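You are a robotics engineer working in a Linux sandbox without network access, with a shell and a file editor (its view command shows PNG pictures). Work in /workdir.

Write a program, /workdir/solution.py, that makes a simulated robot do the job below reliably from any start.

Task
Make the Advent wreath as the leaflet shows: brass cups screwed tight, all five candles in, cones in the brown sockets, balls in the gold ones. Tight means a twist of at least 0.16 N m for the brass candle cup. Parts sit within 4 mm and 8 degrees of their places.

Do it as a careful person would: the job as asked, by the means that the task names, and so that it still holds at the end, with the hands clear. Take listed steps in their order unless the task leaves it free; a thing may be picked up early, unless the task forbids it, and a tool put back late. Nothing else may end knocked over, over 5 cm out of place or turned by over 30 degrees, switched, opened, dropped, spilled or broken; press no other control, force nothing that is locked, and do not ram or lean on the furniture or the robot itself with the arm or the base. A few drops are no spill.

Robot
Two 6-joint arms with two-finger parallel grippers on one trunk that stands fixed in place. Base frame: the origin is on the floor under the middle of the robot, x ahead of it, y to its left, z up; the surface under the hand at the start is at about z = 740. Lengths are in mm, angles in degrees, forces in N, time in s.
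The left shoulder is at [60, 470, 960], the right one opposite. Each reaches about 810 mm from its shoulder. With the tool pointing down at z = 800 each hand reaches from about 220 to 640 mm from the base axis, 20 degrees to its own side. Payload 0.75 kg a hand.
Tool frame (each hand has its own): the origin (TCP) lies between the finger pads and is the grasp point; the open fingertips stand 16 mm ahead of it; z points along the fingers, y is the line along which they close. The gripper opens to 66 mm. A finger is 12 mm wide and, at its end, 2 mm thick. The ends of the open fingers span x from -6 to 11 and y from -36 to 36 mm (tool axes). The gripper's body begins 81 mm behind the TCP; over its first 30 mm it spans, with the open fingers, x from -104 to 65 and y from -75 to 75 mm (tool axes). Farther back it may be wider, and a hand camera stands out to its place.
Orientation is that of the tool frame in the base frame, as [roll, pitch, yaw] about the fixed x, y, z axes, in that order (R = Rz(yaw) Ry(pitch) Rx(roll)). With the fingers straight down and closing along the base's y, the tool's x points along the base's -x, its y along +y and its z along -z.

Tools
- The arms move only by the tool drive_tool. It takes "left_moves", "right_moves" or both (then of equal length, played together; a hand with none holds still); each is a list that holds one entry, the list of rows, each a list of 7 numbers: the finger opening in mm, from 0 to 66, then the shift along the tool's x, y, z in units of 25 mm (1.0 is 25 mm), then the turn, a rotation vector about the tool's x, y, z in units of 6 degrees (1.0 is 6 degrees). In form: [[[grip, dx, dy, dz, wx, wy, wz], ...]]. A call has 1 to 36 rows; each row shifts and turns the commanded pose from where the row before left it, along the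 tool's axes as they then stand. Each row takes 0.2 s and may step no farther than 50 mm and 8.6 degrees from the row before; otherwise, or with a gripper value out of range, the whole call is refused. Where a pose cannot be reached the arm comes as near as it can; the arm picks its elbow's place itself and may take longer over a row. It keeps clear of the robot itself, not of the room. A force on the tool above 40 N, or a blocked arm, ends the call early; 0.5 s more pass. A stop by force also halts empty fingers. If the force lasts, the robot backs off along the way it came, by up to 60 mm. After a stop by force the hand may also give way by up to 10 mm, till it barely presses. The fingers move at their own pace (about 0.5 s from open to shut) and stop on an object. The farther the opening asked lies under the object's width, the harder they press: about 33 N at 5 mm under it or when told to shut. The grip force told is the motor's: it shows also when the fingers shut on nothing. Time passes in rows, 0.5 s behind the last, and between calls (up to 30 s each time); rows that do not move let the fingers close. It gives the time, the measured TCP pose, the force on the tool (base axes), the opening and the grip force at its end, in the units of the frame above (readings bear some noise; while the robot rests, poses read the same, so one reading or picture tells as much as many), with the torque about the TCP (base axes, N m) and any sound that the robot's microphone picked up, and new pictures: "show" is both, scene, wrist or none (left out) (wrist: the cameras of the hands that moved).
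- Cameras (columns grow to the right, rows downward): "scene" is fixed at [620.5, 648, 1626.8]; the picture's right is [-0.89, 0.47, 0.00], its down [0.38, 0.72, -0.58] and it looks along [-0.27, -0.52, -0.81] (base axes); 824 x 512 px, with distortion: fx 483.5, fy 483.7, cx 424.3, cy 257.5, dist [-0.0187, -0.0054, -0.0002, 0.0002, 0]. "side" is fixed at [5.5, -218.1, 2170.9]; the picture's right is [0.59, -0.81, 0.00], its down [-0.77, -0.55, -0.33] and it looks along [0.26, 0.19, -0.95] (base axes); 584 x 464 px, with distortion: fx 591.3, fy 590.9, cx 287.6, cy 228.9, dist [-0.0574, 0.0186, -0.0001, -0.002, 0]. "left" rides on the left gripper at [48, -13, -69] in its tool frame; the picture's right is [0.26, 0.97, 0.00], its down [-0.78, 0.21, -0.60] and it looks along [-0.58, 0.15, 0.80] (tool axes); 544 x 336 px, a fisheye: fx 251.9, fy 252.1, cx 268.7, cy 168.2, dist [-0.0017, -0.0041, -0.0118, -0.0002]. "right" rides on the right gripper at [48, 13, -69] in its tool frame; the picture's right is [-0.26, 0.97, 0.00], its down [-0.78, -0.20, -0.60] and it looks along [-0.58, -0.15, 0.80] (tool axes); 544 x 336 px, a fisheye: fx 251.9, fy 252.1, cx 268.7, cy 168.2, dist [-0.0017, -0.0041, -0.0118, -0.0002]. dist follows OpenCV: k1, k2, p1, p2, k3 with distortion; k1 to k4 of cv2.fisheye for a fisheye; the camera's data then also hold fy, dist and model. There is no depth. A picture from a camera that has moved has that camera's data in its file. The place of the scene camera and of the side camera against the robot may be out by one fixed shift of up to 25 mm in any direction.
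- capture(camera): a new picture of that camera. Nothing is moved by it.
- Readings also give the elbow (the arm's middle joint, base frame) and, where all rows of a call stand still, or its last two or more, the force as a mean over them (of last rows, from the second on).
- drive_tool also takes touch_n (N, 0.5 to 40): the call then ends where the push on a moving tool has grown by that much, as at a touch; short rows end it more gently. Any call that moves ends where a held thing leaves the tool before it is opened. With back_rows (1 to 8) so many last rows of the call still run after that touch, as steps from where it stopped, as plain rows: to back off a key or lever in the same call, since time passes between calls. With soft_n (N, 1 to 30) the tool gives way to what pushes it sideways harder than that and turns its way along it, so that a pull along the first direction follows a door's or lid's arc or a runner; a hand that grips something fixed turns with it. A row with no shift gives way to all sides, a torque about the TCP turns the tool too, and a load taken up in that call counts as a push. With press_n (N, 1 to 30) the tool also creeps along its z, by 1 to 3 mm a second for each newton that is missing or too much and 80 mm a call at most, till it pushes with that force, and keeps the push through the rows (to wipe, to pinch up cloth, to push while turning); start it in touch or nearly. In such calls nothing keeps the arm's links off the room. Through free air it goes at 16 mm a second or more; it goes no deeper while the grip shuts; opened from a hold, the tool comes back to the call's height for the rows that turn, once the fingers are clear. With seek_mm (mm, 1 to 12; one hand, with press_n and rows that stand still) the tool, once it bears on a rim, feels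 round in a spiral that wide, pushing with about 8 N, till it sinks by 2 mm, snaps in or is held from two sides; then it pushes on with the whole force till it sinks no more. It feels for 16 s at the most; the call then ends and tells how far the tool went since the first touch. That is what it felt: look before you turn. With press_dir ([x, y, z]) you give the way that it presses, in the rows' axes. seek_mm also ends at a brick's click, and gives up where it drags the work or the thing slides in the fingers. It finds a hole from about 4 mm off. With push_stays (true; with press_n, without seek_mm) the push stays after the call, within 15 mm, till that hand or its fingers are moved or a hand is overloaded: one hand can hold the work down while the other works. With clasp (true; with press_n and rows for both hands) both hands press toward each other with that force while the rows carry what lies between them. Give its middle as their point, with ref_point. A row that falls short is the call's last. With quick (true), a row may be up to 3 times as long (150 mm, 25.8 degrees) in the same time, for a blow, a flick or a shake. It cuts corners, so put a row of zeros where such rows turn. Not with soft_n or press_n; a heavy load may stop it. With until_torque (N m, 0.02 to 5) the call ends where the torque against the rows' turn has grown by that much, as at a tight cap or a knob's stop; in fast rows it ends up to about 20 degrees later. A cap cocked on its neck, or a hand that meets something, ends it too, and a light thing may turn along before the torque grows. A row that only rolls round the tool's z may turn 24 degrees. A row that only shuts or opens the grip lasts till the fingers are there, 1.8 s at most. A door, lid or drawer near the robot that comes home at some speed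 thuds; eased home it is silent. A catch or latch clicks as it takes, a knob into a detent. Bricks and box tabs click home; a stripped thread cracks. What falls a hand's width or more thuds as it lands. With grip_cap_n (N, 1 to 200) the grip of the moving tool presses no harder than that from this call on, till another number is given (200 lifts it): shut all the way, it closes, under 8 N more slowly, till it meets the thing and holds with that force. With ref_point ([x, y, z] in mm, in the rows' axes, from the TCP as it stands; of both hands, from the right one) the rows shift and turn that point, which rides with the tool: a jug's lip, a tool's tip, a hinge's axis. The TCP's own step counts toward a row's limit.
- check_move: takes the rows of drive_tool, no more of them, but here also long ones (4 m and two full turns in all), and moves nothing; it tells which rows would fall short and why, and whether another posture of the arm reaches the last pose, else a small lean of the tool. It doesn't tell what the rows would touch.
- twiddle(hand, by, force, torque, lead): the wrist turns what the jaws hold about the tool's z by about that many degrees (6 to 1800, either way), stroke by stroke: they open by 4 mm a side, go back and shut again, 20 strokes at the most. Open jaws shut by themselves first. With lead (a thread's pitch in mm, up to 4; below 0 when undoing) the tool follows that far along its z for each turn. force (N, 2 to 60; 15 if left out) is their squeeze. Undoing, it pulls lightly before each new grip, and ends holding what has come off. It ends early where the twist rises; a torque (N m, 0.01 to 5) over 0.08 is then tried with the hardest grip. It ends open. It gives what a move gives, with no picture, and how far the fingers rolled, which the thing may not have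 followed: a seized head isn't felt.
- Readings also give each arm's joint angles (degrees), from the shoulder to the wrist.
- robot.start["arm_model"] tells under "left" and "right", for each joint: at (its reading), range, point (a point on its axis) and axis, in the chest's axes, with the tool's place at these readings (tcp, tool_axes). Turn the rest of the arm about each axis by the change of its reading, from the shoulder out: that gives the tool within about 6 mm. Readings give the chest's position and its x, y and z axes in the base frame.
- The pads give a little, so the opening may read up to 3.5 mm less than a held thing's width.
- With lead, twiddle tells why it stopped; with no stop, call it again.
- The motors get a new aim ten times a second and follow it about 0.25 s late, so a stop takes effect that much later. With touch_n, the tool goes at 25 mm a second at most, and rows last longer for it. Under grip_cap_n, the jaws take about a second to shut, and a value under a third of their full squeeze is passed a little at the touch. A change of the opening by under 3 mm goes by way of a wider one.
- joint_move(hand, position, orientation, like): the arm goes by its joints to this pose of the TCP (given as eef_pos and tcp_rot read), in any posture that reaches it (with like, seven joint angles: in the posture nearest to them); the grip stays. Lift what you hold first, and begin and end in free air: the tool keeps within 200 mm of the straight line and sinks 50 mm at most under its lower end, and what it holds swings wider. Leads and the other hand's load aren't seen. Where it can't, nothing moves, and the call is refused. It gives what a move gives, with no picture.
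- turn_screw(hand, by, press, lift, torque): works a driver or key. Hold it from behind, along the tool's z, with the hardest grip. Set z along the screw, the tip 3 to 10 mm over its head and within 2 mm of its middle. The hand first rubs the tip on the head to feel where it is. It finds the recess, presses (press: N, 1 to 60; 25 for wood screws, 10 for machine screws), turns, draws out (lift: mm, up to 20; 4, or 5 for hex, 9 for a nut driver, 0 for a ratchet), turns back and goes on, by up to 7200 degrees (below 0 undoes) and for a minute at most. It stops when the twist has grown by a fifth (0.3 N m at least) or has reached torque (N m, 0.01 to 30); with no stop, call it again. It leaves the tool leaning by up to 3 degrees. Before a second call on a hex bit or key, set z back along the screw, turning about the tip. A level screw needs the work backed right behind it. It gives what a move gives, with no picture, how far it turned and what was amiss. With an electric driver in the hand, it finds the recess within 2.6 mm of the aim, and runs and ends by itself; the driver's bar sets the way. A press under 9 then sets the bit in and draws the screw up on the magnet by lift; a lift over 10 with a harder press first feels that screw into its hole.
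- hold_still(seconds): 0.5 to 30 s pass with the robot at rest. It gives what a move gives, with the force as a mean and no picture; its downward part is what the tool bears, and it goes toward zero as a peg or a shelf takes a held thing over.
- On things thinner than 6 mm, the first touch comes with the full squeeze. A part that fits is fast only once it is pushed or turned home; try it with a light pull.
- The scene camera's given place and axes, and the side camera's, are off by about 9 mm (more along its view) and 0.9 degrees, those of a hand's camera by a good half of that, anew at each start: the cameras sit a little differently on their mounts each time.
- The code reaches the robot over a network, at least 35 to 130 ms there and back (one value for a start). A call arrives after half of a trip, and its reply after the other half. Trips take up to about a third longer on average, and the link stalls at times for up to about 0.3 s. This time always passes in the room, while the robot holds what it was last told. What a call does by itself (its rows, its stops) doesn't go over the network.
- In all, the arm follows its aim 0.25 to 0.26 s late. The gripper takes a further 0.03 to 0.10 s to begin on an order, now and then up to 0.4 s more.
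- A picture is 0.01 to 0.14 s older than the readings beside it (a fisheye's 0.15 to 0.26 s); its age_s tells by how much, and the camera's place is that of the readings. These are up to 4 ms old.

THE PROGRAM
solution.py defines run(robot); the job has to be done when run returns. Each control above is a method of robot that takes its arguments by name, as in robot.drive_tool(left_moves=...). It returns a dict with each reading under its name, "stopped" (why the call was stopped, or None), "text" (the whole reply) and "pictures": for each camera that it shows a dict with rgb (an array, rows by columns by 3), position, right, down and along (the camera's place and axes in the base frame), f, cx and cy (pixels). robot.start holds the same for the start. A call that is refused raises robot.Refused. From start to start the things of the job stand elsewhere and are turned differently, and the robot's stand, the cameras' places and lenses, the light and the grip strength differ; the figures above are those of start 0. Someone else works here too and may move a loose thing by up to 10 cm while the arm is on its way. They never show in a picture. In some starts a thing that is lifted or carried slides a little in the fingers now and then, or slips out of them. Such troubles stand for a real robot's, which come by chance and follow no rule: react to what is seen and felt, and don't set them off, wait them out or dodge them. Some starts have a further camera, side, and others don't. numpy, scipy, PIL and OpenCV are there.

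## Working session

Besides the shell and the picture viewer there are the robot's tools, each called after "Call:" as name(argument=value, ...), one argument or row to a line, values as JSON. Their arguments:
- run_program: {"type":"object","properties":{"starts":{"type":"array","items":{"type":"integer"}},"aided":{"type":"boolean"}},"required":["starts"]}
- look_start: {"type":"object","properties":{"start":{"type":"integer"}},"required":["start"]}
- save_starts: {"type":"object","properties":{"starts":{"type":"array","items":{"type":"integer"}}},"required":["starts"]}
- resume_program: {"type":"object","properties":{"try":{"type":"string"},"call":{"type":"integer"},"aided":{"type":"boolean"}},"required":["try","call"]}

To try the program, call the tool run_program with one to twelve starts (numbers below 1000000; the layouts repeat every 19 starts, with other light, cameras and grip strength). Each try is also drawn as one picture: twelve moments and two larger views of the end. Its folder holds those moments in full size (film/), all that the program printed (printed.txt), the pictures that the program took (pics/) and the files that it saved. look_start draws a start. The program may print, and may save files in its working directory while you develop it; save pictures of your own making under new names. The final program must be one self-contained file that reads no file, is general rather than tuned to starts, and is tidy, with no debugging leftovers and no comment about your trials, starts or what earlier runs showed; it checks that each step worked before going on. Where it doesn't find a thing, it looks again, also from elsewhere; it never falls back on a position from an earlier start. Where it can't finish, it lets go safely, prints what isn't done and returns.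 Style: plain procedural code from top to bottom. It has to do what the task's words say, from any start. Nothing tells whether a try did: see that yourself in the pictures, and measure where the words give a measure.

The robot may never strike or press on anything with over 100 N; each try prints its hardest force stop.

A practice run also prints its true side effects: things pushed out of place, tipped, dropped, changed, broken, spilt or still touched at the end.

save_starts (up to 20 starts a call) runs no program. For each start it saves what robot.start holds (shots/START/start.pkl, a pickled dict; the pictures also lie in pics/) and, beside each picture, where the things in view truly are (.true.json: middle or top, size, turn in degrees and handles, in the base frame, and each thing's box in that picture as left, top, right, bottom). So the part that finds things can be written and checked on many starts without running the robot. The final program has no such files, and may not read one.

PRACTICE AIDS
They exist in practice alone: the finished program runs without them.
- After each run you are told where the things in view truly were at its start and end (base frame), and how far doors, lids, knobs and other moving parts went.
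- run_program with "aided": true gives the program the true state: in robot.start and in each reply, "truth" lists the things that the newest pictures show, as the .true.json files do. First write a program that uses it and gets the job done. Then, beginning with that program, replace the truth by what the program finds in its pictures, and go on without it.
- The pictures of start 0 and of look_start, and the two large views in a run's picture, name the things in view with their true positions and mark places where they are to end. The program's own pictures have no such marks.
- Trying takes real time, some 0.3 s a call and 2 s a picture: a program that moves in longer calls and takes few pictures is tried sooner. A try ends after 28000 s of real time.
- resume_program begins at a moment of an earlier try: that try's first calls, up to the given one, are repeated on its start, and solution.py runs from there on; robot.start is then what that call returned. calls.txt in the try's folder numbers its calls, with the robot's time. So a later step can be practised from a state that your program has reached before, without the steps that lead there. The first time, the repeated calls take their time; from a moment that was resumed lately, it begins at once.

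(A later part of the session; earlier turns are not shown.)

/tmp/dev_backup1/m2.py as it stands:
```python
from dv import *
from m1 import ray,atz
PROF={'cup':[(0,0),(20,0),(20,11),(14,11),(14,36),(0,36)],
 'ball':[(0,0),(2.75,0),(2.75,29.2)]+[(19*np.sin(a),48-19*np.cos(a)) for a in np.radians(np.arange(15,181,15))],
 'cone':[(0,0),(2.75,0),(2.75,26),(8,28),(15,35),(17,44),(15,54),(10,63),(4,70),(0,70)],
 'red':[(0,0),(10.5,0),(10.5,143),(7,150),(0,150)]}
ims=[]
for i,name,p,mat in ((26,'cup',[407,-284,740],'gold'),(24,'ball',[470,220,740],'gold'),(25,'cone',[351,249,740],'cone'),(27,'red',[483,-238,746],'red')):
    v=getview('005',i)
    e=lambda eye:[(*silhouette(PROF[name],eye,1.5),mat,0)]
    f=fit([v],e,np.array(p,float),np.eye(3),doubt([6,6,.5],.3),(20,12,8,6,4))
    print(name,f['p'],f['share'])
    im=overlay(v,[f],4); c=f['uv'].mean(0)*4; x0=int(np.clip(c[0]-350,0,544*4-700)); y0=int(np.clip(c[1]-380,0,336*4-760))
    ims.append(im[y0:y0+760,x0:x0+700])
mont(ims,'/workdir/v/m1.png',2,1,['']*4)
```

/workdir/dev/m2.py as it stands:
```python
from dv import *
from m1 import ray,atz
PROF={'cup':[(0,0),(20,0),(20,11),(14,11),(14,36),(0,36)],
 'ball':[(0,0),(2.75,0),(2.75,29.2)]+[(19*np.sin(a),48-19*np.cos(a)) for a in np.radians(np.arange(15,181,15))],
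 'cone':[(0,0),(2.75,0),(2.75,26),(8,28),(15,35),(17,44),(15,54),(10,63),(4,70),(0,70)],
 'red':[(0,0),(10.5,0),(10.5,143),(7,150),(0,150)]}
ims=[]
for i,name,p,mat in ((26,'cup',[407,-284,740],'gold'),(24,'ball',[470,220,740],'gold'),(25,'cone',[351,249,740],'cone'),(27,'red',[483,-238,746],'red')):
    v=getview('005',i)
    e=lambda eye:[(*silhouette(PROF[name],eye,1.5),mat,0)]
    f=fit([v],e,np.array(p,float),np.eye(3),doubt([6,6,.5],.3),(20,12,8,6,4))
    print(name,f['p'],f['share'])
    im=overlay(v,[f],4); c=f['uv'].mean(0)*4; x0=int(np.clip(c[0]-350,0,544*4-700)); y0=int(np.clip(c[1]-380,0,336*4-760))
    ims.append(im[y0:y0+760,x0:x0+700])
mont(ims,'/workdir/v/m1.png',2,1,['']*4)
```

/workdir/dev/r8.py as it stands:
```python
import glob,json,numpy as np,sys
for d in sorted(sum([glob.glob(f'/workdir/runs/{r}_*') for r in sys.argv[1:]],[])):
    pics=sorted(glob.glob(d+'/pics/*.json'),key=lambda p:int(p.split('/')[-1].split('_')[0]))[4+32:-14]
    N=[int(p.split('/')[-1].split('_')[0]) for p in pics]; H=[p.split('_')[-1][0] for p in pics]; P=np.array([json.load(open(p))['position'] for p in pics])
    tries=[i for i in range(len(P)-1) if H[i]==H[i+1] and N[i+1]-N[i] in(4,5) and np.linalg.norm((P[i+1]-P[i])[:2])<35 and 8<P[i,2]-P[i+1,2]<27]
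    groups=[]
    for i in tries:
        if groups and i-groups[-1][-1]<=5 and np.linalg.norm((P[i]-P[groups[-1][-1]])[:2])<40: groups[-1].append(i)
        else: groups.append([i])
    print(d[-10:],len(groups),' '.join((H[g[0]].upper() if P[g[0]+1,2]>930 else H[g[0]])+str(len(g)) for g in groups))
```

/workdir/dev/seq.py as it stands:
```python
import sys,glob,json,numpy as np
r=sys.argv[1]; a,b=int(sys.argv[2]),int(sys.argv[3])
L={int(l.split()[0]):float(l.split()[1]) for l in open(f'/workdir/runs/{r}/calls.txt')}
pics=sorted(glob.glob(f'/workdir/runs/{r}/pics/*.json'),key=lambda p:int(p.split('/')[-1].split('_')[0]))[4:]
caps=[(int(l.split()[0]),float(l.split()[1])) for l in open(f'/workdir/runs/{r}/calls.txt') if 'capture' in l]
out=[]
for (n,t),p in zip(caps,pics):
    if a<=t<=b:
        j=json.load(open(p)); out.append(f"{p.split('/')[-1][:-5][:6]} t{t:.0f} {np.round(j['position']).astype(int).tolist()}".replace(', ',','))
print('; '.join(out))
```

Call:
run_program(
  starts=[420,432,433,434,435,436,437,438,439,440,441,442],
)

```text
start 420: the program ran to its end; ended at 1610 s after 1264 calls; force stops 0; side effects: none; picture: runs/040_start420/film.png
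truly, at the start (base frame, mm): fir wreath ring middle [426.0, -64.0, 759.0], turned -91.0 degrees; red candle middle [503.0, -277.0, 821.0], turned -85.0 degrees; pine cone pick middle [404.0, 160.0, 775.0], turned -141.0 degrees; gold ball pick middle [427.0, 407.0, 774.0], turned -91.0 degrees; red candle middle [508.0, -333.0, 821.0], turned -85.0 degrees; pine cone pick middle [536.0, 272.0, 775.0], turned -176.0 degrees; gold ball pick middle [571.0, 153.0, 773.0], turned 131.0 degrees; red candle middle [513.0, -389.0, 821.0], turned -85.0 degrees; pine cone pick middle [593.0, 298.0, 775.0], turned 10.0 degrees; gold ball pick middle [304.0, 212.0, 773.0], turned -105.0 degrees; red candle middle [518.0, -445.0, 821.0], turned -85.0 degrees; pine cone pick middle [506.0, 349.0, 775.0], turned 179.0 degrees; gold ball pick middle [491.0, 162.0, 774.0], turned -74.0 degrees; white pillar candle middle [667.0, -452.0, 790.0], turned -30.0 degrees; brass candle cup middle [342.0, -311.0, 758.0], turned -165.0 degrees; brass candle cup middle [356.0, -524.0, 758.0], turned 45.0 degrees
truly, at the end (base frame, mm): fir wreath ring middle [428.0, -72.0, 759.0], turned -74.0 degrees; red candle middle [369.0, -179.0, 850.0], turned -66.0 degrees; pine cone pick middle [552.0, -68.0, 795.0], turned 100.0 degrees; gold ball pick middle [324.0, -135.0, 793.0], turned 157.0 degrees; red candle middle [321.0, -14.0, 850.0], turned -73.0 degrees; pine cone pick middle [426.0, 52.0, 795.0], turned -67.0 degrees; gold ball pick middle [492.0, -175.0, 794.0], turned 99.0 degrees; red candle middle [536.0, -130.0, 850.0], turned -105.0 degrees; pine cone pick middle [430.0, -194.0, 795.0], turned -104.0 degrees; gold ball pick middle [365.0, 33.0, 793.0], turned 175.0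 degrees; red candle middle [486.0, 36.0, 850.0], turned -56.0 degrees; pine cone pick middle [308.0, -74.0, 795.0], turned -158.0 degrees; gold ball pick middle [531.0, -7.0, 793.0], turned -128.0 degrees; white pillar candle middle [428.0, -72.0, 801.0], turned 15.0 degrees; brass candle cup middle [369.0, -179.0, 780.0], turned -134.0 degrees; brass candle cup middle [321.0, -13.0, 780.0], turned 120.0 degrees

start 432: the program ran to its end; ended at 1735 s after 1470 calls; force stops 0; side effects: none; picture: runs/040_start432/film.png
truly, at the start (base frame, mm): fir wreath ring middle [415.0, -55.0, 759.0], turned -90.0 degrees; red candle middle [503.0, -293.0, 821.0], turned -90.0 degrees; pine cone pick middle [395.0, 379.0, 775.0], turned -6.0 degrees; gold ball pick middle [287.0, 239.0, 779.0], turned -76.0 degrees; red candle middle [503.0, -349.0, 821.0], turned -90.0 degrees; pine cone pick middle [431.0, 163.0, 775.0], turned 34.0 degrees; gold ball pick middle [568.0, 265.0, 773.0], turned 166.0 degrees; red candle middle [503.0, -405.0, 821.0], turned -90.0 degrees; pine cone pick middle [592.0, 343.0, 775.0], turned 16.0 degrees; gold ball pick middle [491.0, 162.0, 774.0], turned 86.0 degrees; red candle middle [503.0, -461.0, 821.0], turned -90.0 degrees; pine cone pick middle [277.0, 157.0, 775.0], turned -146.0 degrees; gold ball pick middle [297.0, 359.0, 774.0], turned 62.0 degrees; white pillar candle middle [417.0, -403.0, 790.0], turned -48.0 degrees; brass candle cup middle [319.0, -545.0, 758.0], turned 81.0 degrees; brass candle cup middle [430.0, -266.0, 758.0], turned -24.0 degrees
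truly, at the end (base frame, mm): fir wreath ring middle [412.0, -56.0, 759.0], turned -79.0 degrees; red candle middle [344.0, -157.0, 850.0], turned -94.0 degrees; pine cone pick middle [422.0, 66.0, 795.0], turned 65.0 degrees; gold ball pick middle [301.0, -108.0, 794.0], turned -177.0 degrees; red candle middle [311.0, 13.0, 850.0], turned -69.0 degrees; pine cone pick middle [291.0, -47.0, 795.0], turned -36.0 degrees; gold ball pick middle [466.0, -166.0, 793.0], turned 111.0 degrees; red candle middle [514.0, -124.0, 850.0], turned -107.0 degrees; pine cone pick middle [532.0, -66.0, 795.0], turned -30.0 degrees; gold ball pick middle [522.0, -3.0, 793.0], turned 30.0 degrees; red candle middle [481.0, 45.0, 850.0], turned -58.0 degrees; pine cone pick middle [405.0, -176.0, 795.0], turned 114.0 degrees; gold ball pick middle [359.0, 52.0, 794.0], turned -27.0 degrees; white pillar candle middle [412.0, -55.0, 801.0], turned -9.0 degrees; brass candle cup middle [513.0, -124.0, 780.0], turned 139.0 degrees; brass candle cup middle [481.0, 45.0, 780.0], turned 90.0 degrees
Trouble: a part slipped out of the right hand
Trouble: a cup is not where it was thought to be
Trouble: the stem of the held ball does not show

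start 433: the program ran to its end; ended at 1290 s after 1001 calls; force stops 0; side effects: none; picture: runs/040_start433/film.png
truly, at the start (base frame, mm): fir wreath ring middle [375.0, -46.0, 759.0], turned -93.0 degrees; red candle middle [517.0, -302.0, 821.0], turned -90.0 degrees; pine cone pick middle [255.0, 403.0, 775.0], turned -84.0 degrees; gold ball pick middle [596.0, 192.0, 774.0], turned 98.0 degrees; red candle middle [518.0, -358.0, 821.0], turned -90.0 degrees; pine cone pick middle [529.0, 360.0, 775.0], turned 164.0 degrees; gold ball pick middle [501.0, 435.0, 773.0], turned 97.0 degrees; red candle middle [518.0, -414.0, 821.0], turned -90.0 degrees; pine cone pick middle [284.0, 175.0, 775.0], turned 45.0 degrees; gold ball pick middle [488.0, 164.0, 774.0], turned 31.0 degrees; red candle middle [518.0, -470.0, 821.0], turned -90.0 degrees; pine cone pick middle [378.0, 157.0, 775.0], turned -23.0 degrees; gold ball pick middle [537.0, 273.0, 774.0], turned -123.0 degrees; white pillar candle middle [347.0, -396.0, 790.0], turned -173.0 degrees; brass candle cup middle [397.0, -263.0, 758.0], turned -101.0 degrees; brass candle cup middle [617.0, -393.0, 758.0], turned 15.0 degrees
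truly, at the end (base frame, mm): fir wreath ring middle [380.0, -45.0, 759.0], turned -90.0 degrees; red candle middle [466.0, 41.0, 850.0], turned -29.0 degrees; pine cone pick middle [263.0, -16.0, 795.0], turned -58.0 degrees; gold ball pick middle [411.0, -162.0, 793.0], turned 50.0 degrees; red candle middle [294.0, -132.0, 850.0], turned -47.0 degrees; pine cone pick middle [411.0, 73.0, 795.0], turned 82.0 degrees; gold ball pick middle [262.0, -78.0, 794.0], turned 77.0 degrees; red candle middle [466.0, -131.0, 850.0], turned -87.0 degrees; pine cone pick middle [498.0, -77.0, 795.0], turned 60.0 degrees; gold ball pick middle [500.0, -14.0, 794.0], turned 64.0 degrees; red candle middle [293.0, 42.0, 850.0], turned -69.0 degrees; pine cone pick middle [350.0, -163.0, 795.0], turned 31.0 degrees; gold ball pick middle [348.0, 71.0, 794.0], turned -137.0 degrees; white pillar candle middle [379.0, -45.0, 801.0], turned -134.0 degrees; brass candle cup middle [293.0, 41.0, 780.0], turned -71.0 degrees; brass candle cup middle [294.0, -131.0, 780.0], turned 76.0 degrees

start 434: the program ran to its end; ended at 1346 s after 1071 calls; force stops 0; side effects: none; picture: runs/040_start434/film.png
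truly, at the start (base frame, mm): fir wreath ring middle [427.0, -62.0, 759.0], turned -92.0 degrees; red candle middle [525.0, -294.0, 821.0], turned -93.0 degrees; pine cone pick middle [297.0, 155.0, 775.0], turned -175.0 degrees; gold ball pick middle [414.0, 149.0, 774.0], turned 21.0 degrees; red candle middle [522.0, -350.0, 821.0], turned -93.0 degrees; pine cone pick middle [502.0, 153.0, 775.0], turned -51.0 degrees; gold ball pick middle [618.0, 285.0, 773.0], turned 178.0 degrees; red candle middle [518.0, -406.0, 821.0], turned -93.0 degrees; pine cone pick middle [419.0, 422.0, 775.0], turned -113.0 degrees; gold ball pick middle [598.0, 158.0, 774.0], turned -100.0 degrees; red candle middle [515.0, -462.0, 821.0], turned -93.0 degrees; pine cone pick middle [297.0, 433.0, 775.0], turned 92.0 degrees; gold ball pick middle [495.0, 405.0, 774.0], turned 21.0 degrees; white pillar candle middle [430.0, -307.0, 790.0], turned -14.0 degrees; brass candle cup middle [293.0, -437.0, 758.0], turned -146.0 degrees; brass candle cup middle [245.0, -363.0, 758.0], turned 56.0 degrees
truly, at the end (base frame, mm): fir wreath ring middle [434.0, -60.0, 759.0], turned -77.0 degrees; red candle middle [370.0, -164.0, 850.0], turned -70.0 degrees; pine cone pick middle [430.0, -182.0, 795.0], turned -163.0 degrees; gold ball pick middle [490.0, -166.0, 793.0], turned 100.0 degrees; red candle middle [330.0, 4.0, 850.0], turned -79.0 degrees; pine cone pick middle [556.0, -64.0, 795.0], turned -67.0 degrees; gold ball pick middle [327.0, -119.0, 793.0], turned 131.0 degrees; red candle middle [537.0, -124.0, 850.0], turned -97.0 degrees; pine cone pick middle [312.0, -56.0, 795.0], turned 100.0 degrees; gold ball pick middle [542.0, -2.0, 793.0], turned -129.0 degrees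; red candle middle [498.0, 44.0, 850.0], turned -56.0 degrees; pine cone pick middle [438.0, 62.0, 795.0], turned -36.0 degrees; gold ball pick middle [377.0, 47.0, 793.0], turned -69.0 degrees; white pillar candle middle [434.0, -59.0, 801.0], turned 4.0 degrees; brass candle cup middle [538.0, -124.0, 780.0], turned -80.0 degrees; brass candle cup middle [498.0, 44.0, 780.0], turned 72.0 degrees

start 435: the program ran to its end; ended at 1535 s after 1203 calls; force stops 0; side effects: none; picture: runs/040_start435/film.png
truly, at the start (base frame, mm): fir wreath ring middle [439.0, -51.0, 759.0], turned -91.0 degrees; red candle middle [525.0, -271.0, 821.0], turned -90.0 degrees; pine cone pick middle [484.0, 210.0, 775.0], turned -121.0 degrees; gold ball pick middle [224.0, 193.0, 774.0], turned 97.0 degrees; red candle middle [525.0, -327.0, 821.0], turned -90.0 degrees; pine cone pick middle [402.0, 173.0, 775.0], turned -23.0 degrees; gold ball pick middle [662.0, 300.0, 773.0], turned 78.0 degrees; red candle middle [525.0, -383.0, 821.0], turned -90.0 degrees; pine cone pick middle [580.0, 168.0, 775.0], turned 95.0 degrees; gold ball pick middle [396.0, 409.0, 774.0], turned 47.0 degrees; red candle middle [525.0, -439.0, 821.0], turned -90.0 degrees; pine cone pick middle [330.0, 451.0, 775.0], turned 107.0 degrees; gold ball pick middle [586.0, 246.0, 774.0], turned -122.0 degrees; white pillar candle middle [402.0, -498.0, 790.0], turned -7.0 degrees; brass candle cup middle [355.0, -272.0, 758.0], turned 70.0 degrees; brass candle cup middle [281.0, -308.0, 758.0], turned -143.0 degrees
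truly, at the end (base frame, mm): fir wreath ring middle [449.0, -52.0, 759.0], turned -80.0 degrees; red candle middle [379.0, -152.0, 850.0], turned -69.0 degrees; pine cone pick middle [459.0, 69.0, 795.0], turned 132.0 degrees; gold ball pick middle [400.0, 57.0, 794.0], turned -165.0 degrees; red candle middle [350.0, 18.0, 850.0], turned -77.0 degrees; pine cone pick middle [573.0, -62.0, 795.0], turned -88.0 degrees; gold ball pick middle [501.0, -165.0, 794.0], turned 20.0 degrees; red candle middle [549.0, -123.0, 850.0], turned -80.0 degrees; pine cone pick middle [438.0, -173.0, 795.0], turned 22.0 degrees; gold ball pick middle [339.0, -104.0, 793.0], turned -65.0 degrees; red candle middle [520.0, 48.0, 850.0], turned -80.0 degrees; pine cone pick middle [326.0, -41.0, 795.0], turned -25.0 degrees; gold ball pick middle [562.0, -1.0, 794.0], turned 174.0 degrees; white pillar candle middle [450.0, -52.0, 801.0], turned 16.0 degrees; brass candle cup middle [549.0, -123.0, 780.0], turned 125.0 degrees; brass candle cup middle [350.0, 18.0, 780.0], turned 123.0 degrees

start 436: the program ran to its end; ended at 1540 s after 1181 calls; force stops 0; side effects: none; picture: runs/040_start436/film.png
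truly, at the start (base frame, mm): fir wreath ring middle [417.0, -66.0, 759.0], turned -92.0 degrees; red candle middle [525.0, -286.0, 821.0], turned -93.0 degrees; pine cone pick middle [292.0, 159.0, 775.0], turned -174.0 degrees; gold ball pick middle [421.0, 166.0, 774.0], turned -22.0 degrees; red candle middle [522.0, -342.0, 821.0], turned -93.0 degrees; pine cone pick middle [547.0, 409.0, 775.0], turned -99.0 degrees; gold ball pick middle [269.0, 418.0, 773.0], turned 82.0 degrees; red candle middle [519.0, -398.0, 821.0], turned -93.0 degrees; pine cone pick middle [486.0, 423.0, 775.0], turned -19.0 degrees; gold ball pick middle [613.0, 358.0, 774.0], turned -59.0 degrees; red candle middle [516.0, -454.0, 821.0], turned -93.0 degrees; pine cone pick middle [648.0, 231.0, 775.0], turned -62.0 degrees; gold ball pick middle [494.0, 173.0, 774.0], turned 93.0 degrees; white pillar candle middle [439.0, -413.0, 790.0], turned 99.0 degrees; brass candle cup middle [399.0, -496.0, 758.0], turned -72.0 degrees; brass candle cup middle [429.0, -273.0, 758.0], turned 81.0 degrees
truly, at the end (base frame, mm): fir wreath ring middle [419.0, -62.0, 759.0], turned -78.0 degrees; red candle middle [353.0, -165.0, 850.0], turned -69.0 degrees; pine cone pick middle [415.0, -184.0, 795.0], turned -162.0 degrees; gold ball pick middle [311.0, -118.0, 793.0], turned -94.0 degrees; red candle middle [316.0, 4.0, 850.0], turned -78.0 degrees; pine cone pick middle [425.0, 60.0, 795.0], turned -170.0 degrees; gold ball pick middle [364.0, 46.0, 794.0], turned -34.0 degrees; red candle middle [522.0, -127.0, 850.0], turned -95.0 degrees; pine cone pick middle [297.0, -56.0, 795.0], turned -139.0 degrees; gold ball pick middle [475.0, -170.0, 793.0], turned 171.0 degrees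; red candle middle [484.0, 41.0, 850.0], turned -57.0 degrees; pine cone pick middle [541.0, -70.0, 795.0], turned 161.0 degrees; gold ball pick middle [529.0, -6.0, 794.0], turned 37.0 degrees; white pillar candle middle [419.0, -61.0, 801.0], turned 140.0 degrees; brass candle cup middle [522.0, -127.0, 780.0], turned -115.0 degrees; brass candle cup middle [316.0, 4.0, 780.0], turned 132.0 degrees
Trouble: a cup is not where it was thought to be

start 437: the program ran to its end; ended at 1320 s after 1055 calls; force stops 0; side effects: none; picture: runs/040_start437/film.png
truly, at the start (base frame, mm): fir wreath ring middle [392.0, 12.0, 759.0], turned -179.0 degrees; red candle middle [483.0, -238.0, 821.0], turned -89.0 degrees; pine cone pick middle [226.0, 222.0, 775.0], turned 143.0 degrees; gold ball pick middle [571.0, 417.0, 774.0], turned 174.0 degrees; red candle middle [484.0, -294.0, 821.0], turned -89.0 degrees; pine cone pick middle [267.0, 460.0, 775.0], turned 140.0 degrees; gold ball pick middle [470.0, 220.0, 773.0], turned 137.0 degrees; red candle middle [485.0, -350.0, 821.0], turned -89.0 degrees; pine cone pick middle [430.0, 461.0, 775.0], turned 76.0 degrees; gold ball pick middle [491.0, 511.0, 774.0], turned 16.0 degrees; red candle middle [485.0, -406.0, 821.0], turned -89.0 degrees; pine cone pick middle [351.0, 249.0, 775.0], turned -166.0 degrees; gold ball pick middle [586.0, 323.0, 774.0], turned 10.0 degrees; white pillar candle middle [379.0, -416.0, 790.0], turned 177.0 degrees; brass candle cup middle [407.0, -284.0, 758.0], turned 174.0 degrees; brass candle cup middle [213.0, -312.0, 758.0], turned 160.0 degrees
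truly, at the end (base frame, mm): fir wreath ring middle [397.0, 13.0, 759.0], turned 178.0 degrees; red candle middle [307.0, -70.0, 850.0], turned -60.0 degrees; pine cone pick middle [360.0, -102.0, 795.0], turned -118.0 degrees; gold ball pick middle [516.0, 40.0, 793.0], turned 167.0 degrees; red candle middle [480.0, -76.0, 850.0], turned -99.0 degrees; pine cone pick middle [436.0, 130.0, 795.0], turned 161.0 degrees; gold ball pick middle [280.0, -15.0, 793.0], turned 149.0 degrees; red candle middle [314.0, 103.0, 850.0], turned -67.0 degrees; pine cone pick middle [513.0, -23.0, 795.0], turned 90.0 degrees; gold ball pick middle [372.0, 132.0, 794.0], turned -20.0 degrees; red candle middle [486.0, 96.0, 850.0], turned -46.0 degrees; pine cone pick middle [282.0, 49.0, 795.0], turned -177.0 degrees; gold ball pick middle [425.0, -105.0, 794.0], turned 47.0 degrees; white pillar candle middle [398.0, 13.0, 801.0], turned -97.0 degrees; brass candle cup middle [480.0, -76.0, 780.0], turned 12.0 degrees; brass candle cup middle [314.0, 103.0, 780.0], turned -117.0 degrees
Trouble: a part slipped out of the right hand

start 438: the program ran to its end; ended at 1320 s after 1067 calls; force stops 0; side effects: none; picture: runs/040_start438/film.png
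truly, at the start (base frame, mm): fir wreath ring middle [373.0, -17.0, 759.0], turned -90.0 degrees; red candle middle [514.0, -253.0, 821.0], turned -86.0 degrees; pine cone pick middle [456.0, 272.0, 775.0], turned -110.0 degrees; gold ball pick middle [258.0, 209.0, 774.0], turned -5.0 degrees; red candle middle [517.0, -309.0, 821.0], turned -86.0 degrees; pine cone pick middle [572.0, 394.0, 775.0], turned -78.0 degrees; gold ball pick middle [362.0, 184.0, 773.0], turned 106.0 degrees; red candle middle [521.0, -365.0, 821.0], turned -86.0 degrees; pine cone pick middle [587.0, 319.0, 775.0], turned -31.0 degrees; gold ball pick middle [234.0, 465.0, 774.0], turned 49.0 degrees; red candle middle [524.0, -421.0, 821.0], turned -86.0 degrees; pine cone pick middle [356.0, 427.0, 775.0], turned 16.0 degrees; gold ball pick middle [483.0, 196.0, 774.0], turned -138.0 degrees; white pillar candle middle [389.0, -481.0, 790.0], turned -91.0 degrees; brass candle cup middle [239.0, -235.0, 758.0], turned -5.0 degrees; brass candle cup middle [344.0, -350.0, 758.0], turned -170.0 degrees
truly, at the end (base frame, mm): fir wreath ring middle [381.0, -8.0, 759.0], turned -87.0 degrees; red candle middle [299.0, -98.0, 850.0], turned -55.0 degrees; pine cone pick middle [407.0, 111.0, 795.0], turned -40.0 degrees; gold ball pick middle [266.0, -46.0, 794.0], turned 55.0 degrees; red candle middle [471.0, -89.0, 850.0], turned -93.0 degrees; pine cone pick middle [357.0, -129.0, 795.0], turned -179.0 degrees; gold ball pick middle [421.0, -124.0, 794.0], turned 124.0 degrees; red candle middle [290.0, 74.0, 850.0], turned -75.0 degrees; pine cone pick middle [501.0, -34.0, 795.0], turned -125.0 degrees; gold ball pick middle [343.0, 108.0, 793.0], turned 164.0 degrees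; red candle middle [463.0, 83.0, 850.0], turned -54.0 degrees; pine cone pick middle [262.0, 18.0, 795.0], turned 153.0 degrees; gold ball pick middle [499.0, 28.0, 793.0], turned 164.0 degrees; white pillar candle middle [381.0, -7.0, 801.0], turned -33.0 degrees; brass candle cup middle [291.0, 74.0, 780.0], turned -121.0 degrees; brass candle cup middle [472.0, -89.0, 780.0], turned -123.0 degrees

start 439: the program ran to its end; ended at 1598 s after 1215 calls; force stops 0; side effects: none; picture: runs/040_start439/film.png
truly, at the start (base frame, mm): fir wreath ring middle [426.0, -64.0, 759.0], turned -91.0 degrees; red candle middle [503.0, -277.0, 821.0], turned -85.0 degrees; pine cone pick middle [404.0, 160.0, 775.0], turned -141.0 degrees; gold ball pick middle [427.0, 407.0, 774.0], turned -91.0 degrees; red candle middle [508.0, -333.0, 821.0], turned -85.0 degrees; pine cone pick middle [536.0, 272.0, 775.0], turned -176.0 degrees; gold ball pick middle [571.0, 153.0, 773.0], turned 131.0 degrees; red candle middle [513.0, -389.0, 821.0], turned -85.0 degrees; pine cone pick middle [593.0, 298.0, 775.0], turned 10.0 degrees; gold ball pick middle [304.0, 212.0, 773.0], turned -105.0 degrees; red candle middle [518.0, -445.0, 821.0], turned -85.0 degrees; pine cone pick middle [506.0, 349.0, 775.0], turned 179.0 degrees; gold ball pick middle [491.0, 162.0, 774.0], turned -74.0 degrees; white pillar candle middle [667.0, -452.0, 790.0], turned -30.0 degrees; brass candle cup middle [342.0, -311.0, 758.0], turned -165.0 degrees; brass candle cup middle [356.0, -524.0, 758.0], turned 45.0 degrees
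truly, at the end (base frame, mm): fir wreath ring middle [436.0, -65.0, 759.0], turned -73.0 degrees; red candle middle [378.0, -172.0, 850.0], turned -64.0 degrees; pine cone pick middle [557.0, -61.0, 795.0], turned 72.0 degrees; gold ball pick middle [333.0, -131.0, 793.0], turned 159.0 degrees; red candle middle [328.0, -7.0, 850.0], turned -73.0 degrees; pine cone pick middle [432.0, 57.0, 795.0], turned -53.0 degrees; gold ball pick middle [500.0, -168.0, 793.0], turned 85.0 degrees; red candle middle [543.0, -122.0, 850.0], turned -90.0 degrees; pine cone pick middle [439.0, -187.0, 795.0], turned -101.0 degrees; gold ball pick middle [372.0, 37.0, 794.0], turned 174.0 degrees; red candle middle [493.0, 42.0, 850.0], turned -58.0 degrees; pine cone pick middle [314.0, -69.0, 795.0], turned -157.0 degrees; gold ball pick middle [539.0, -2.0, 794.0], turned -125.0 degrees; white pillar candle middle [435.0, -65.0, 801.0], turned 15.0 degrees; brass candle cup middle [378.0, -172.0, 780.0], turned -138.0 degrees; brass candle cup middle [328.0, -7.0, 780.0], turned 137.0 degrees
Trouble: a cup is not where it was thought to be

start 440: the program ran to its end; ended at 1884 s after 1391 calls; force stops 0; side effects: none; picture: runs/040_start440/film.png
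truly, at the start (base frame, mm): fir wreath ring middle [426.0, -67.0, 759.0], turned -91.0 degrees; red candle middle [522.0, -272.0, 821.0], turned -88.0 degrees; pine cone pick middle [656.0, 313.0, 775.0], turned -60.0 degrees; gold ball pick middle [568.0, 160.0, 774.0], turned -44.0 degrees; red candle middle [523.0, -328.0, 821.0], turned -88.0 degrees; pine cone pick middle [464.0, 143.0, 775.0], turned 12.0 degrees; gold ball pick middle [293.0, 160.0, 773.0], turned -133.0 degrees; red candle middle [525.0, -384.0, 821.0], turned -88.0 degrees; pine cone pick middle [296.0, 450.0, 775.0], turned -17.0 degrees; gold ball pick middle [682.0, 238.0, 774.0], turned 5.0 degrees; red candle middle [527.0, -440.0, 821.0], turned -88.0 degrees; pine cone pick middle [578.0, 302.0, 775.0], turned -41.0 degrees; gold ball pick middle [275.0, 385.0, 774.0], turned 180.0 degrees; white pillar candle middle [610.0, -386.0, 790.0], turned 49.0 degrees; brass candle cup middle [347.0, -437.0, 758.0], turned -7.0 degrees; brass candle cup middle [417.0, -362.0, 758.0], turned -137.0 degrees
truly, at the end (base frame, mm): fir wreath ring middle [433.0, -63.0, 759.0], turned -75.0 degrees; red candle middle [493.0, 43.0, 850.0], turned -6.0 degrees; pine cone pick middle [432.0, -187.0, 795.0], turned -79.0 degrees; gold ball pick middle [371.0, 43.0, 793.0], turned 124.0 degrees; red candle middle [371.0, -169.0, 850.0], turned -62.0 degrees; pine cone pick middle [312.0, -64.0, 795.0], turned 15.0 degrees; gold ball pick middle [494.0, -168.0, 793.0], turned 150.0 degrees; red candle middle [326.0, -2.0, 850.0], turned -85.0 degrees; pine cone pick middle [433.0, 58.0, 795.0], turned 29.0 degrees; gold ball pick middle [539.0, -2.0, 793.0], turned -19.0 degrees; red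 candle middle [538.0, -124.0, 850.0], turned -102.0 degrees; pine cone pick middle [555.0, -65.0, 795.0], turned -84.0 degrees; gold ball pick middle [327.0, -125.0, 793.0], turned -166.0 degrees; white pillar candle middle [433.0, -62.0, 801.0], turned 103.0 degrees; brass candle cup middle [372.0, -169.0, 780.0], turned 58.0 degrees; brass candle cup middle [327.0, -2.0, 780.0], turned -140.0 degrees
Trouble: a part slipped out of the right hand
Trouble: a part slipped out of the right hand
Trouble: a cup is not where it was thought to be
Trouble: a part slipped out of the right hand

start 441: the program ran to its end; ended at 1411 s after 1119 calls; force stops 0; side effects: none; picture: runs/040_start441/film.png
truly, at the start (base frame, mm): fir wreath ring middle [409.0, -50.0, 759.0], turned -88.0 degrees; red candle middle [516.0, -271.0, 821.0], turned -89.0 degrees; pine cone pick middle [628.0, 382.0, 775.0], turned -143.0 degrees; gold ball pick middle [345.0, 409.0, 774.0], turned -84.0 degrees; red candle middle [517.0, -327.0, 821.0], turned -89.0 degrees; pine cone pick middle [321.0, 180.0, 775.0], turned -87.0 degrees; gold ball pick middle [592.0, 208.0, 773.0], turned -127.0 degrees; red candle middle [518.0, -383.0, 821.0], turned -89.0 degrees; pine cone pick middle [228.0, 353.0, 775.0], turned 110.0 degrees; gold ball pick middle [650.0, 304.0, 774.0], turned -72.0 degrees; red candle middle [519.0, -439.0, 821.0], turned -89.0 degrees; pine cone pick middle [510.0, 168.0, 775.0], turned 1.0 degrees; gold ball pick middle [505.0, 240.0, 779.0], turned -90.0 degrees; white pillar candle middle [397.0, -422.0, 790.0], turned -47.0 degrees; brass candle cup middle [276.0, -478.0, 758.0], turned -30.0 degrees; brass candle cup middle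 [613.0, -323.0, 758.0], turned 150.0 degrees
truly, at the end (base frame, mm): fir wreath ring middle [411.0, -56.0, 759.0], turned -78.0 degrees; red candle middle [345.0, -158.0, 850.0], turned -65.0 degrees; pine cone pick middle [533.0, -61.0, 795.0], turned 176.0 degrees; gold ball pick middle [304.0, -113.0, 794.0], turned 146.0 degrees; red candle middle [309.0, 10.0, 850.0], turned -74.0 degrees; pine cone pick middle [406.0, -179.0, 795.0], turned -58.0 degrees; gold ball pick middle [356.0, 53.0, 793.0], turned -92.0 degrees; red candle middle [514.0, -122.0, 850.0], turned -93.0 degrees; pine cone pick middle [417.0, 66.0, 795.0], turned -158.0 degrees; gold ball pick middle [467.0, -164.0, 793.0], turned -94.0 degrees; red candle middle [478.0, 47.0, 850.0], turned -59.0 degrees; pine cone pick middle [290.0, -48.0, 795.0], turned -18.0 degrees; gold ball pick middle [520.0, 0.0, 793.0], turned -155.0 degrees; white pillar candle middle [411.0, -56.0, 801.0], turned -7.0 degrees; brass candle cup middle [477.0, 47.0, 780.0], turned 77.0 degrees; brass candle cup middle [514.0, -122.0, 780.0], turned 164.0 degrees

start 442: the program ran to its end; ended at 1474 s after 1157 calls; force stops 0; side effects: none; picture: runs/040_start442/film.png
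truly, at the start (base frame, mm): fir wreath ring middle [409.0, -99.0, 759.0], turned -93.0 degrees; red candle middle [523.0, -326.0, 821.0], turned -90.0 degrees; pine cone pick middle [522.0, 344.0, 775.0], turned -93.0 degrees; gold ball pick middle [453.0, 329.0, 774.0], turned -2.0 degrees; red candle middle [524.0, -382.0, 821.0], turned -90.0 degrees; pine cone pick middle [380.0, 110.0, 775.0], turned -4.0 degrees; gold ball pick middle [317.0, 132.0, 753.0], turned 64.0 degrees; red candle middle [524.0, -438.0, 821.0], turned -90.0 degrees; pine cone pick middle [339.0, 391.0, 775.0], turned 122.0 degrees; gold ball pick middle [602.0, 152.0, 774.0], turned 135.0 degrees; red candle middle [524.0, -494.0, 821.0], turned -90.0 degrees; pine cone pick middle [328.0, 330.0, 775.0], turned 87.0 degrees; gold ball pick middle [612.0, 261.0, 774.0], turned 6.0 degrees; white pillar candle middle [289.0, -610.0, 790.0], turned 62.0 degrees; brass candle cup middle [314.0, -317.0, 758.0], turned 107.0 degrees; brass candle cup middle [398.0, -604.0, 758.0], turned -92.0 degrees
truly, at the end (base frame, mm): fir wreath ring middle [407.0, -97.0, 759.0], turned -77.0 degrees; red candle middle [342.0, -200.0, 850.0], turned -64.0 degrees; pine cone pick middle [530.0, -100.0, 795.0], turned 170.0 degrees; gold ball pick middle [299.0, -152.0, 794.0], turned -111.0 degrees; red candle middle [304.0, -32.0, 850.0], turned -86.0 degrees; pine cone pick middle [403.0, -220.0, 795.0], turned 8.0 degrees; gold ball pick middle [464.0, -203.0, 793.0], turned -178.0 degrees; red candle middle [509.0, -162.0, 850.0], turned -105.0 degrees; pine cone pick middle [411.0, 23.0, 795.0], turned -4.0 degrees; gold ball pick middle [515.0, -40.0, 793.0], turned 87.0 degrees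; red candle middle [472.0, 6.0, 850.0], turned -68.0 degrees; pine cone pick middle [284.0, -90.0, 795.0], turned -51.0 degrees; gold ball pick middle [352.0, 11.0, 794.0], turned 69.0 degrees; white pillar candle middle [407.0, -97.0, 801.0], turned 138.0 degrees; brass candle cup middle [472.0, 6.0, 780.0], turned -166.0 degrees; brass candle cup middle [304.0, -32.0, 780.0], turned 9.0 degrees
Trouble: a ball is not where it was thought to be
```

```bash
cd /workdir; cp solution.py solution_040.py; cat chk/m2.py; ls chk; head -c 400 chk/*.txt | head -20; cd dev; python3 r8.py 040; python3 seq.py 040_start432 1150 1600
```

```text
import numpy as np, sys
rng=np.random.default_rng(0)
kinds = np.array(["candle","cone","ball"]*4+["pillar","cup","cup"])
A0={"cone":-15,"ball":15,"candle":45,"cup":45,"pillar":0}
allp=[]
for f in sys.argv[1:]:
  for line in open(f):
    v=[float(x) for x in line.split()]
    ring,yaw,pts=np.array(v[1:3]),v[3],np.array(v[4:]).reshape(-1,2)
    ang=np.degrees(np.arctan2(*(pts-ring).T[::-1]))-yaw
    a=np.array([A0[k]+90*round((x-A0[k])/90) for k,x in zip(kinds,ang)]); r=np.where(kinds=="pillar",0,122.)
    S=rng.uniform(-.5,.5,(20000,3))
    th=np.radians(yaw+S[:,2:]+a)
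    P=ring+S[:,None,:2]+r[:,None]*np.stack([np.cos(th),np.sin(th)],-1)
    sig=np.where(kinds=="cup",.33,np.where((kinds=="candle")|(kinds=="pillar"),.5,1e3))
    w=np.exp(-.5*(((P-pts)/sig[:,None])**2).sum((1,2))); w/=w.sum()
    d=np.linalg.norm((P*w[:,None,None]).sum(0)-pts,axis=1)
    allp+=list(d[(kinds=="cone")|(kinds=="ball")])
    print(int(v[0]),{str(k):float(d[kinds==k].max().round(1)) for k in ("cup","pillar","cone","ball","candle")})
print(np.histogram(allp,np.arange(0,4.6,.5)))
m.py
m2.py
r32.txt
r33.txt
==> chk/r32.txt <==
400 383 -13 -87 301 -104 266 13 266 -50 473 -95 358 -133 422 -129 292 69 502 -39 346 103 464 77 409 108 499 24 383 -13 292 69 473 -95
401 438 -65 -74 379 -172 562 -65 333 -126 331 -6 436 55 503 -171 545 -125 440 -187 377 40 498 41 318 -65 541 -4 439 -65 379 -172 332 -6
402 434 -62 -75 373 -168 433 -186 330 -124 328 -1 312 -63 495 -167 539 -123 435 62 540 -1 495 44 556 -61 371 43 433 -62 373 -168 3
==> chk/r33.txt <==
412 390 -59 -86 470 33 367 -177 352 55 310 -151 270 -35 505 -20 481 -139 507 -83 274 -98 298 21 414 61 429 -174 390 -58 309 -150 298 22
413 415 -50 -79 347 -152 422 73 304 -102 315 18 294 -41 468 -158 516 -120 537 -60 525 2 484 51 407 -174 363 59 415 -51 484 50 516 -119
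414 381 -36 -90 295 -124 263 -8 413 -154 467 -122 412 81 265 -70 294 49 499 -69 498 -4 466 50 351 -154 348 81 380 -36 294 49 295 0_start420 20 r3 r1 r1 r1 r1 l1 r1 l1 r1 l1 l1 l1 r1 l3 l1 l1 R1 L1 R1 R1
0_start432 21 r2 r2 r1 r1 r1 r1 r1 l1 r2 l1 l1 l1 r1 l1 l1 l1 R1 L1 R1 R5 R1
0_start433 17 r2 r1 r1 r1 r1 r1 r1 l1 l1 l1 r1 l1 l1 l1 R1 R1 R1
0_start434 19 r2 r1 r1 r1 r1 r1 l1 r1 l1 l1 r1 l1 l1 l1 R1 L1 R1 R1 R1
0_start435 22 r1 r1 r1 r1 r1 l1 r1 l1 r1 l1 l1 l1 r1 l1 l1 l1 R1 L1 R1 R1 R1 l1
0_start436 19 r1 r1 r1 r1 r1 l1 r1 l1 l1 l2 r1 l1 l1 l1 R1 L1 R1 R1 R1
0_start437 19 r1 r1 r1 r1 r1 r1 l1 l1 l1 l1 l1 l1 l1 l1 R1 L1 R1 R1 R1
0_start438 18 r1 r1 r1 r1 r1 l1 l1 l1 l1 r2 l1 l1 l1 R1 L1 R1 R1 R1
0_start439 19 r1 r2 r1 r1 l1 r1 l1 r1 l1 l1 r1 l1 l1 l1 R1 L1 R1 R1 R1
0_start440 21 r1 r1 r1 r1 r1 r1 l1 r1 l1 r1 l1 l1 r1 l1 l1 l1 R1 L1 R1 R1 R1
0_start441 19 r2 r1 r1 r1 r1 l1 r1 l1 l1 l1 r1 l1 l1 l1 R1 L1 R1 R1 R1
0_start442 19 r1 r1 r1 r1 r1 r1 l1 r1 l1 l1 r2 l1 l1 l1 R1 R1 R1 R1 r2
1012_l t1168 [269,-49,858]; 1017_l t1172 [264,-34,908]; 1021_r t1186 [212,-114,910]; 1025_r t1189 [233,-110,866]; 1031_r t1194 [235,-111,908]; 1034_r t1198 [296,-227,876]; 1037_r t1201 [296,-225,878]; 1044_r t1210 [360,-336,877]; 1056_r t1228 [256,-95,1073]; 1059_r t1231 [214,-168,1070]; 1062_r t1234 [234,-172,1079]; 1065_r t1238 [364,-379,1066]; 1068_r t1243 [428,-431,1085]; 1071_r t1246 [261,-412,1072]; 1074_r t1249 [215,-426,1078]; 1078_l t1254 [258,97,1075]; 1081_l t1257 [218,169,1062]; 1084_l t1260 [236,172,1074]; 1087_l t1265 [366,384,1064]; 1090_l t1269 [428,432,1078]; 1093_l t1273 [263,416,1068]; 1096_l t1275 [214,430,1075]; 1101_r t1293 [344,-348,882]; 1104_r t1295 [361,-323,844]; 1109_r t1300 [364,-321,892]; 1112_r t1308 [387,-145,894]; 1116_r t1311 [388,-147,875]; 1128_r t1320 [391,-148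,850]; 1133_r t1324 [364,-145,893]; 1137_l t1334 [388,135,869]; 1140_l t1337 [416,141,826]; 1145_l t1341 [417,140,870]; 1148_l t1346 [459,48,892]; 1152_l t1349 [459,46,872]; 1166_l t1359 [461,46,846]; 1172_l t1363 [442,64,888]; 1175_l t1369 [216,186,893]; 1178_l t1372 [231,198,845]; 1183_l t1376 [232,197,891]; 1186_l t1382 [267,-48,903]; 1189_l t1387 [431,212,871]; 1192_l t1391 [252,-55,896]; 1196_l t1394 [254,-51,875]; 1212_l t1406 [257,-52,851]; 1217_l t1410 [240,-41,896]; 1220_l t1417 [268,276,887]; 1223_l t1419 [277,292,840]; 1228_l t1424 [279,291,886]; 1231_l t1428 [290,78,903]; 1235_l t1431 [292,75,884]; 1245_l t1437 [294,74,858]; 1250_l t1442 [278,80,906]; 1254_r t1453 [442,-509,992]; 1257_r t1456 [453,-499,908]; 1262_r t1465 [270,-35,985]; 1266_r t1468 [278,-35,965]; 1283_r t1482 [273,-44,1028]; 1287_l t1492 [253,99,1001]; 1290_l t1495 [269,72,922]; 1297_l t1502 [430,91,971]; 1301_l t1505 [425,87,948]; 1314_l t1515 [411,103,1005]; 1318_r t1524 [449,-461,990]; 1321_r t1527 [458,-450,906]; 1327_r t1535 [457,-154,985]; 1331_r t1538 [460,-154,965]; 1347_r t1551 [454,-158,1026]; 1350_r t1554 [441,-398,994]; 1353_r t1557 [453,-386,908]; 1359_r t1565 [273,-36,987]; 1363_r t1568 [275,-38,959]; 1372_r t1576 [272,-43,968]; 1376_r t1579 [271,-42,949]; 1389_r t1589 [273,-40,971]; 1393_r t1592 [272,-41,953]; 1402_r t1599 [273,-40,968]
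```

Call:
save_starts(
  starts=[432,433,434,435,436,437,438,439,440,441,442],
)

```text
shots/432: start.pkl, pics/000_scene.true.json, pics/000_right.true.json, pics/000_left.true.json, pics/000_side.true.json
shots/433: start.pkl, pics/000_scene.true.json, pics/000_right.true.json, pics/000_left.true.json, pics/000_side.true.json
shots/434: start.pkl, pics/000_scene.true.json, pics/000_right.true.json, pics/000_left.true.json, pics/000_side.true.json
shots/435: start.pkl, pics/000_scene.true.json, pics/000_right.true.json, pics/000_left.true.json, pics/000_side.true.json
shots/436: start.pkl, pics/000_scene.true.json, pics/000_right.true.json, pics/000_left.true.json, pics/000_side.true.json
shots/437: start.pkl, pics/000_scene.true.json, pics/000_right.true.json, pics/000_left.true.json, pics/000_side.true.json
shots/438: start.pkl, pics/000_scene.true.json, pics/000_right.true.json, pics/000_left.true.json, pics/000_side.true.json
shots/439: start.pkl, pics/000_scene.true.json, pics/000_right.true.json, pics/000_left.true.json, pics/000_side.true.json
shots/440: start.pkl, pics/000_scene.true.json, pics/000_right.true.json, pics/000_left.true.json, pics/000_side.true.json
shots/441: start.pkl, pics/000_scene.true.json, pics/000_right.true.json, pics/000_left.true.json, pics/000_side.true.json
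shots/442: start.pkl, pics/000_scene.true.json, pics/000_right.true.json, pics/000_left.true.json, pics/000_side.true.json
```

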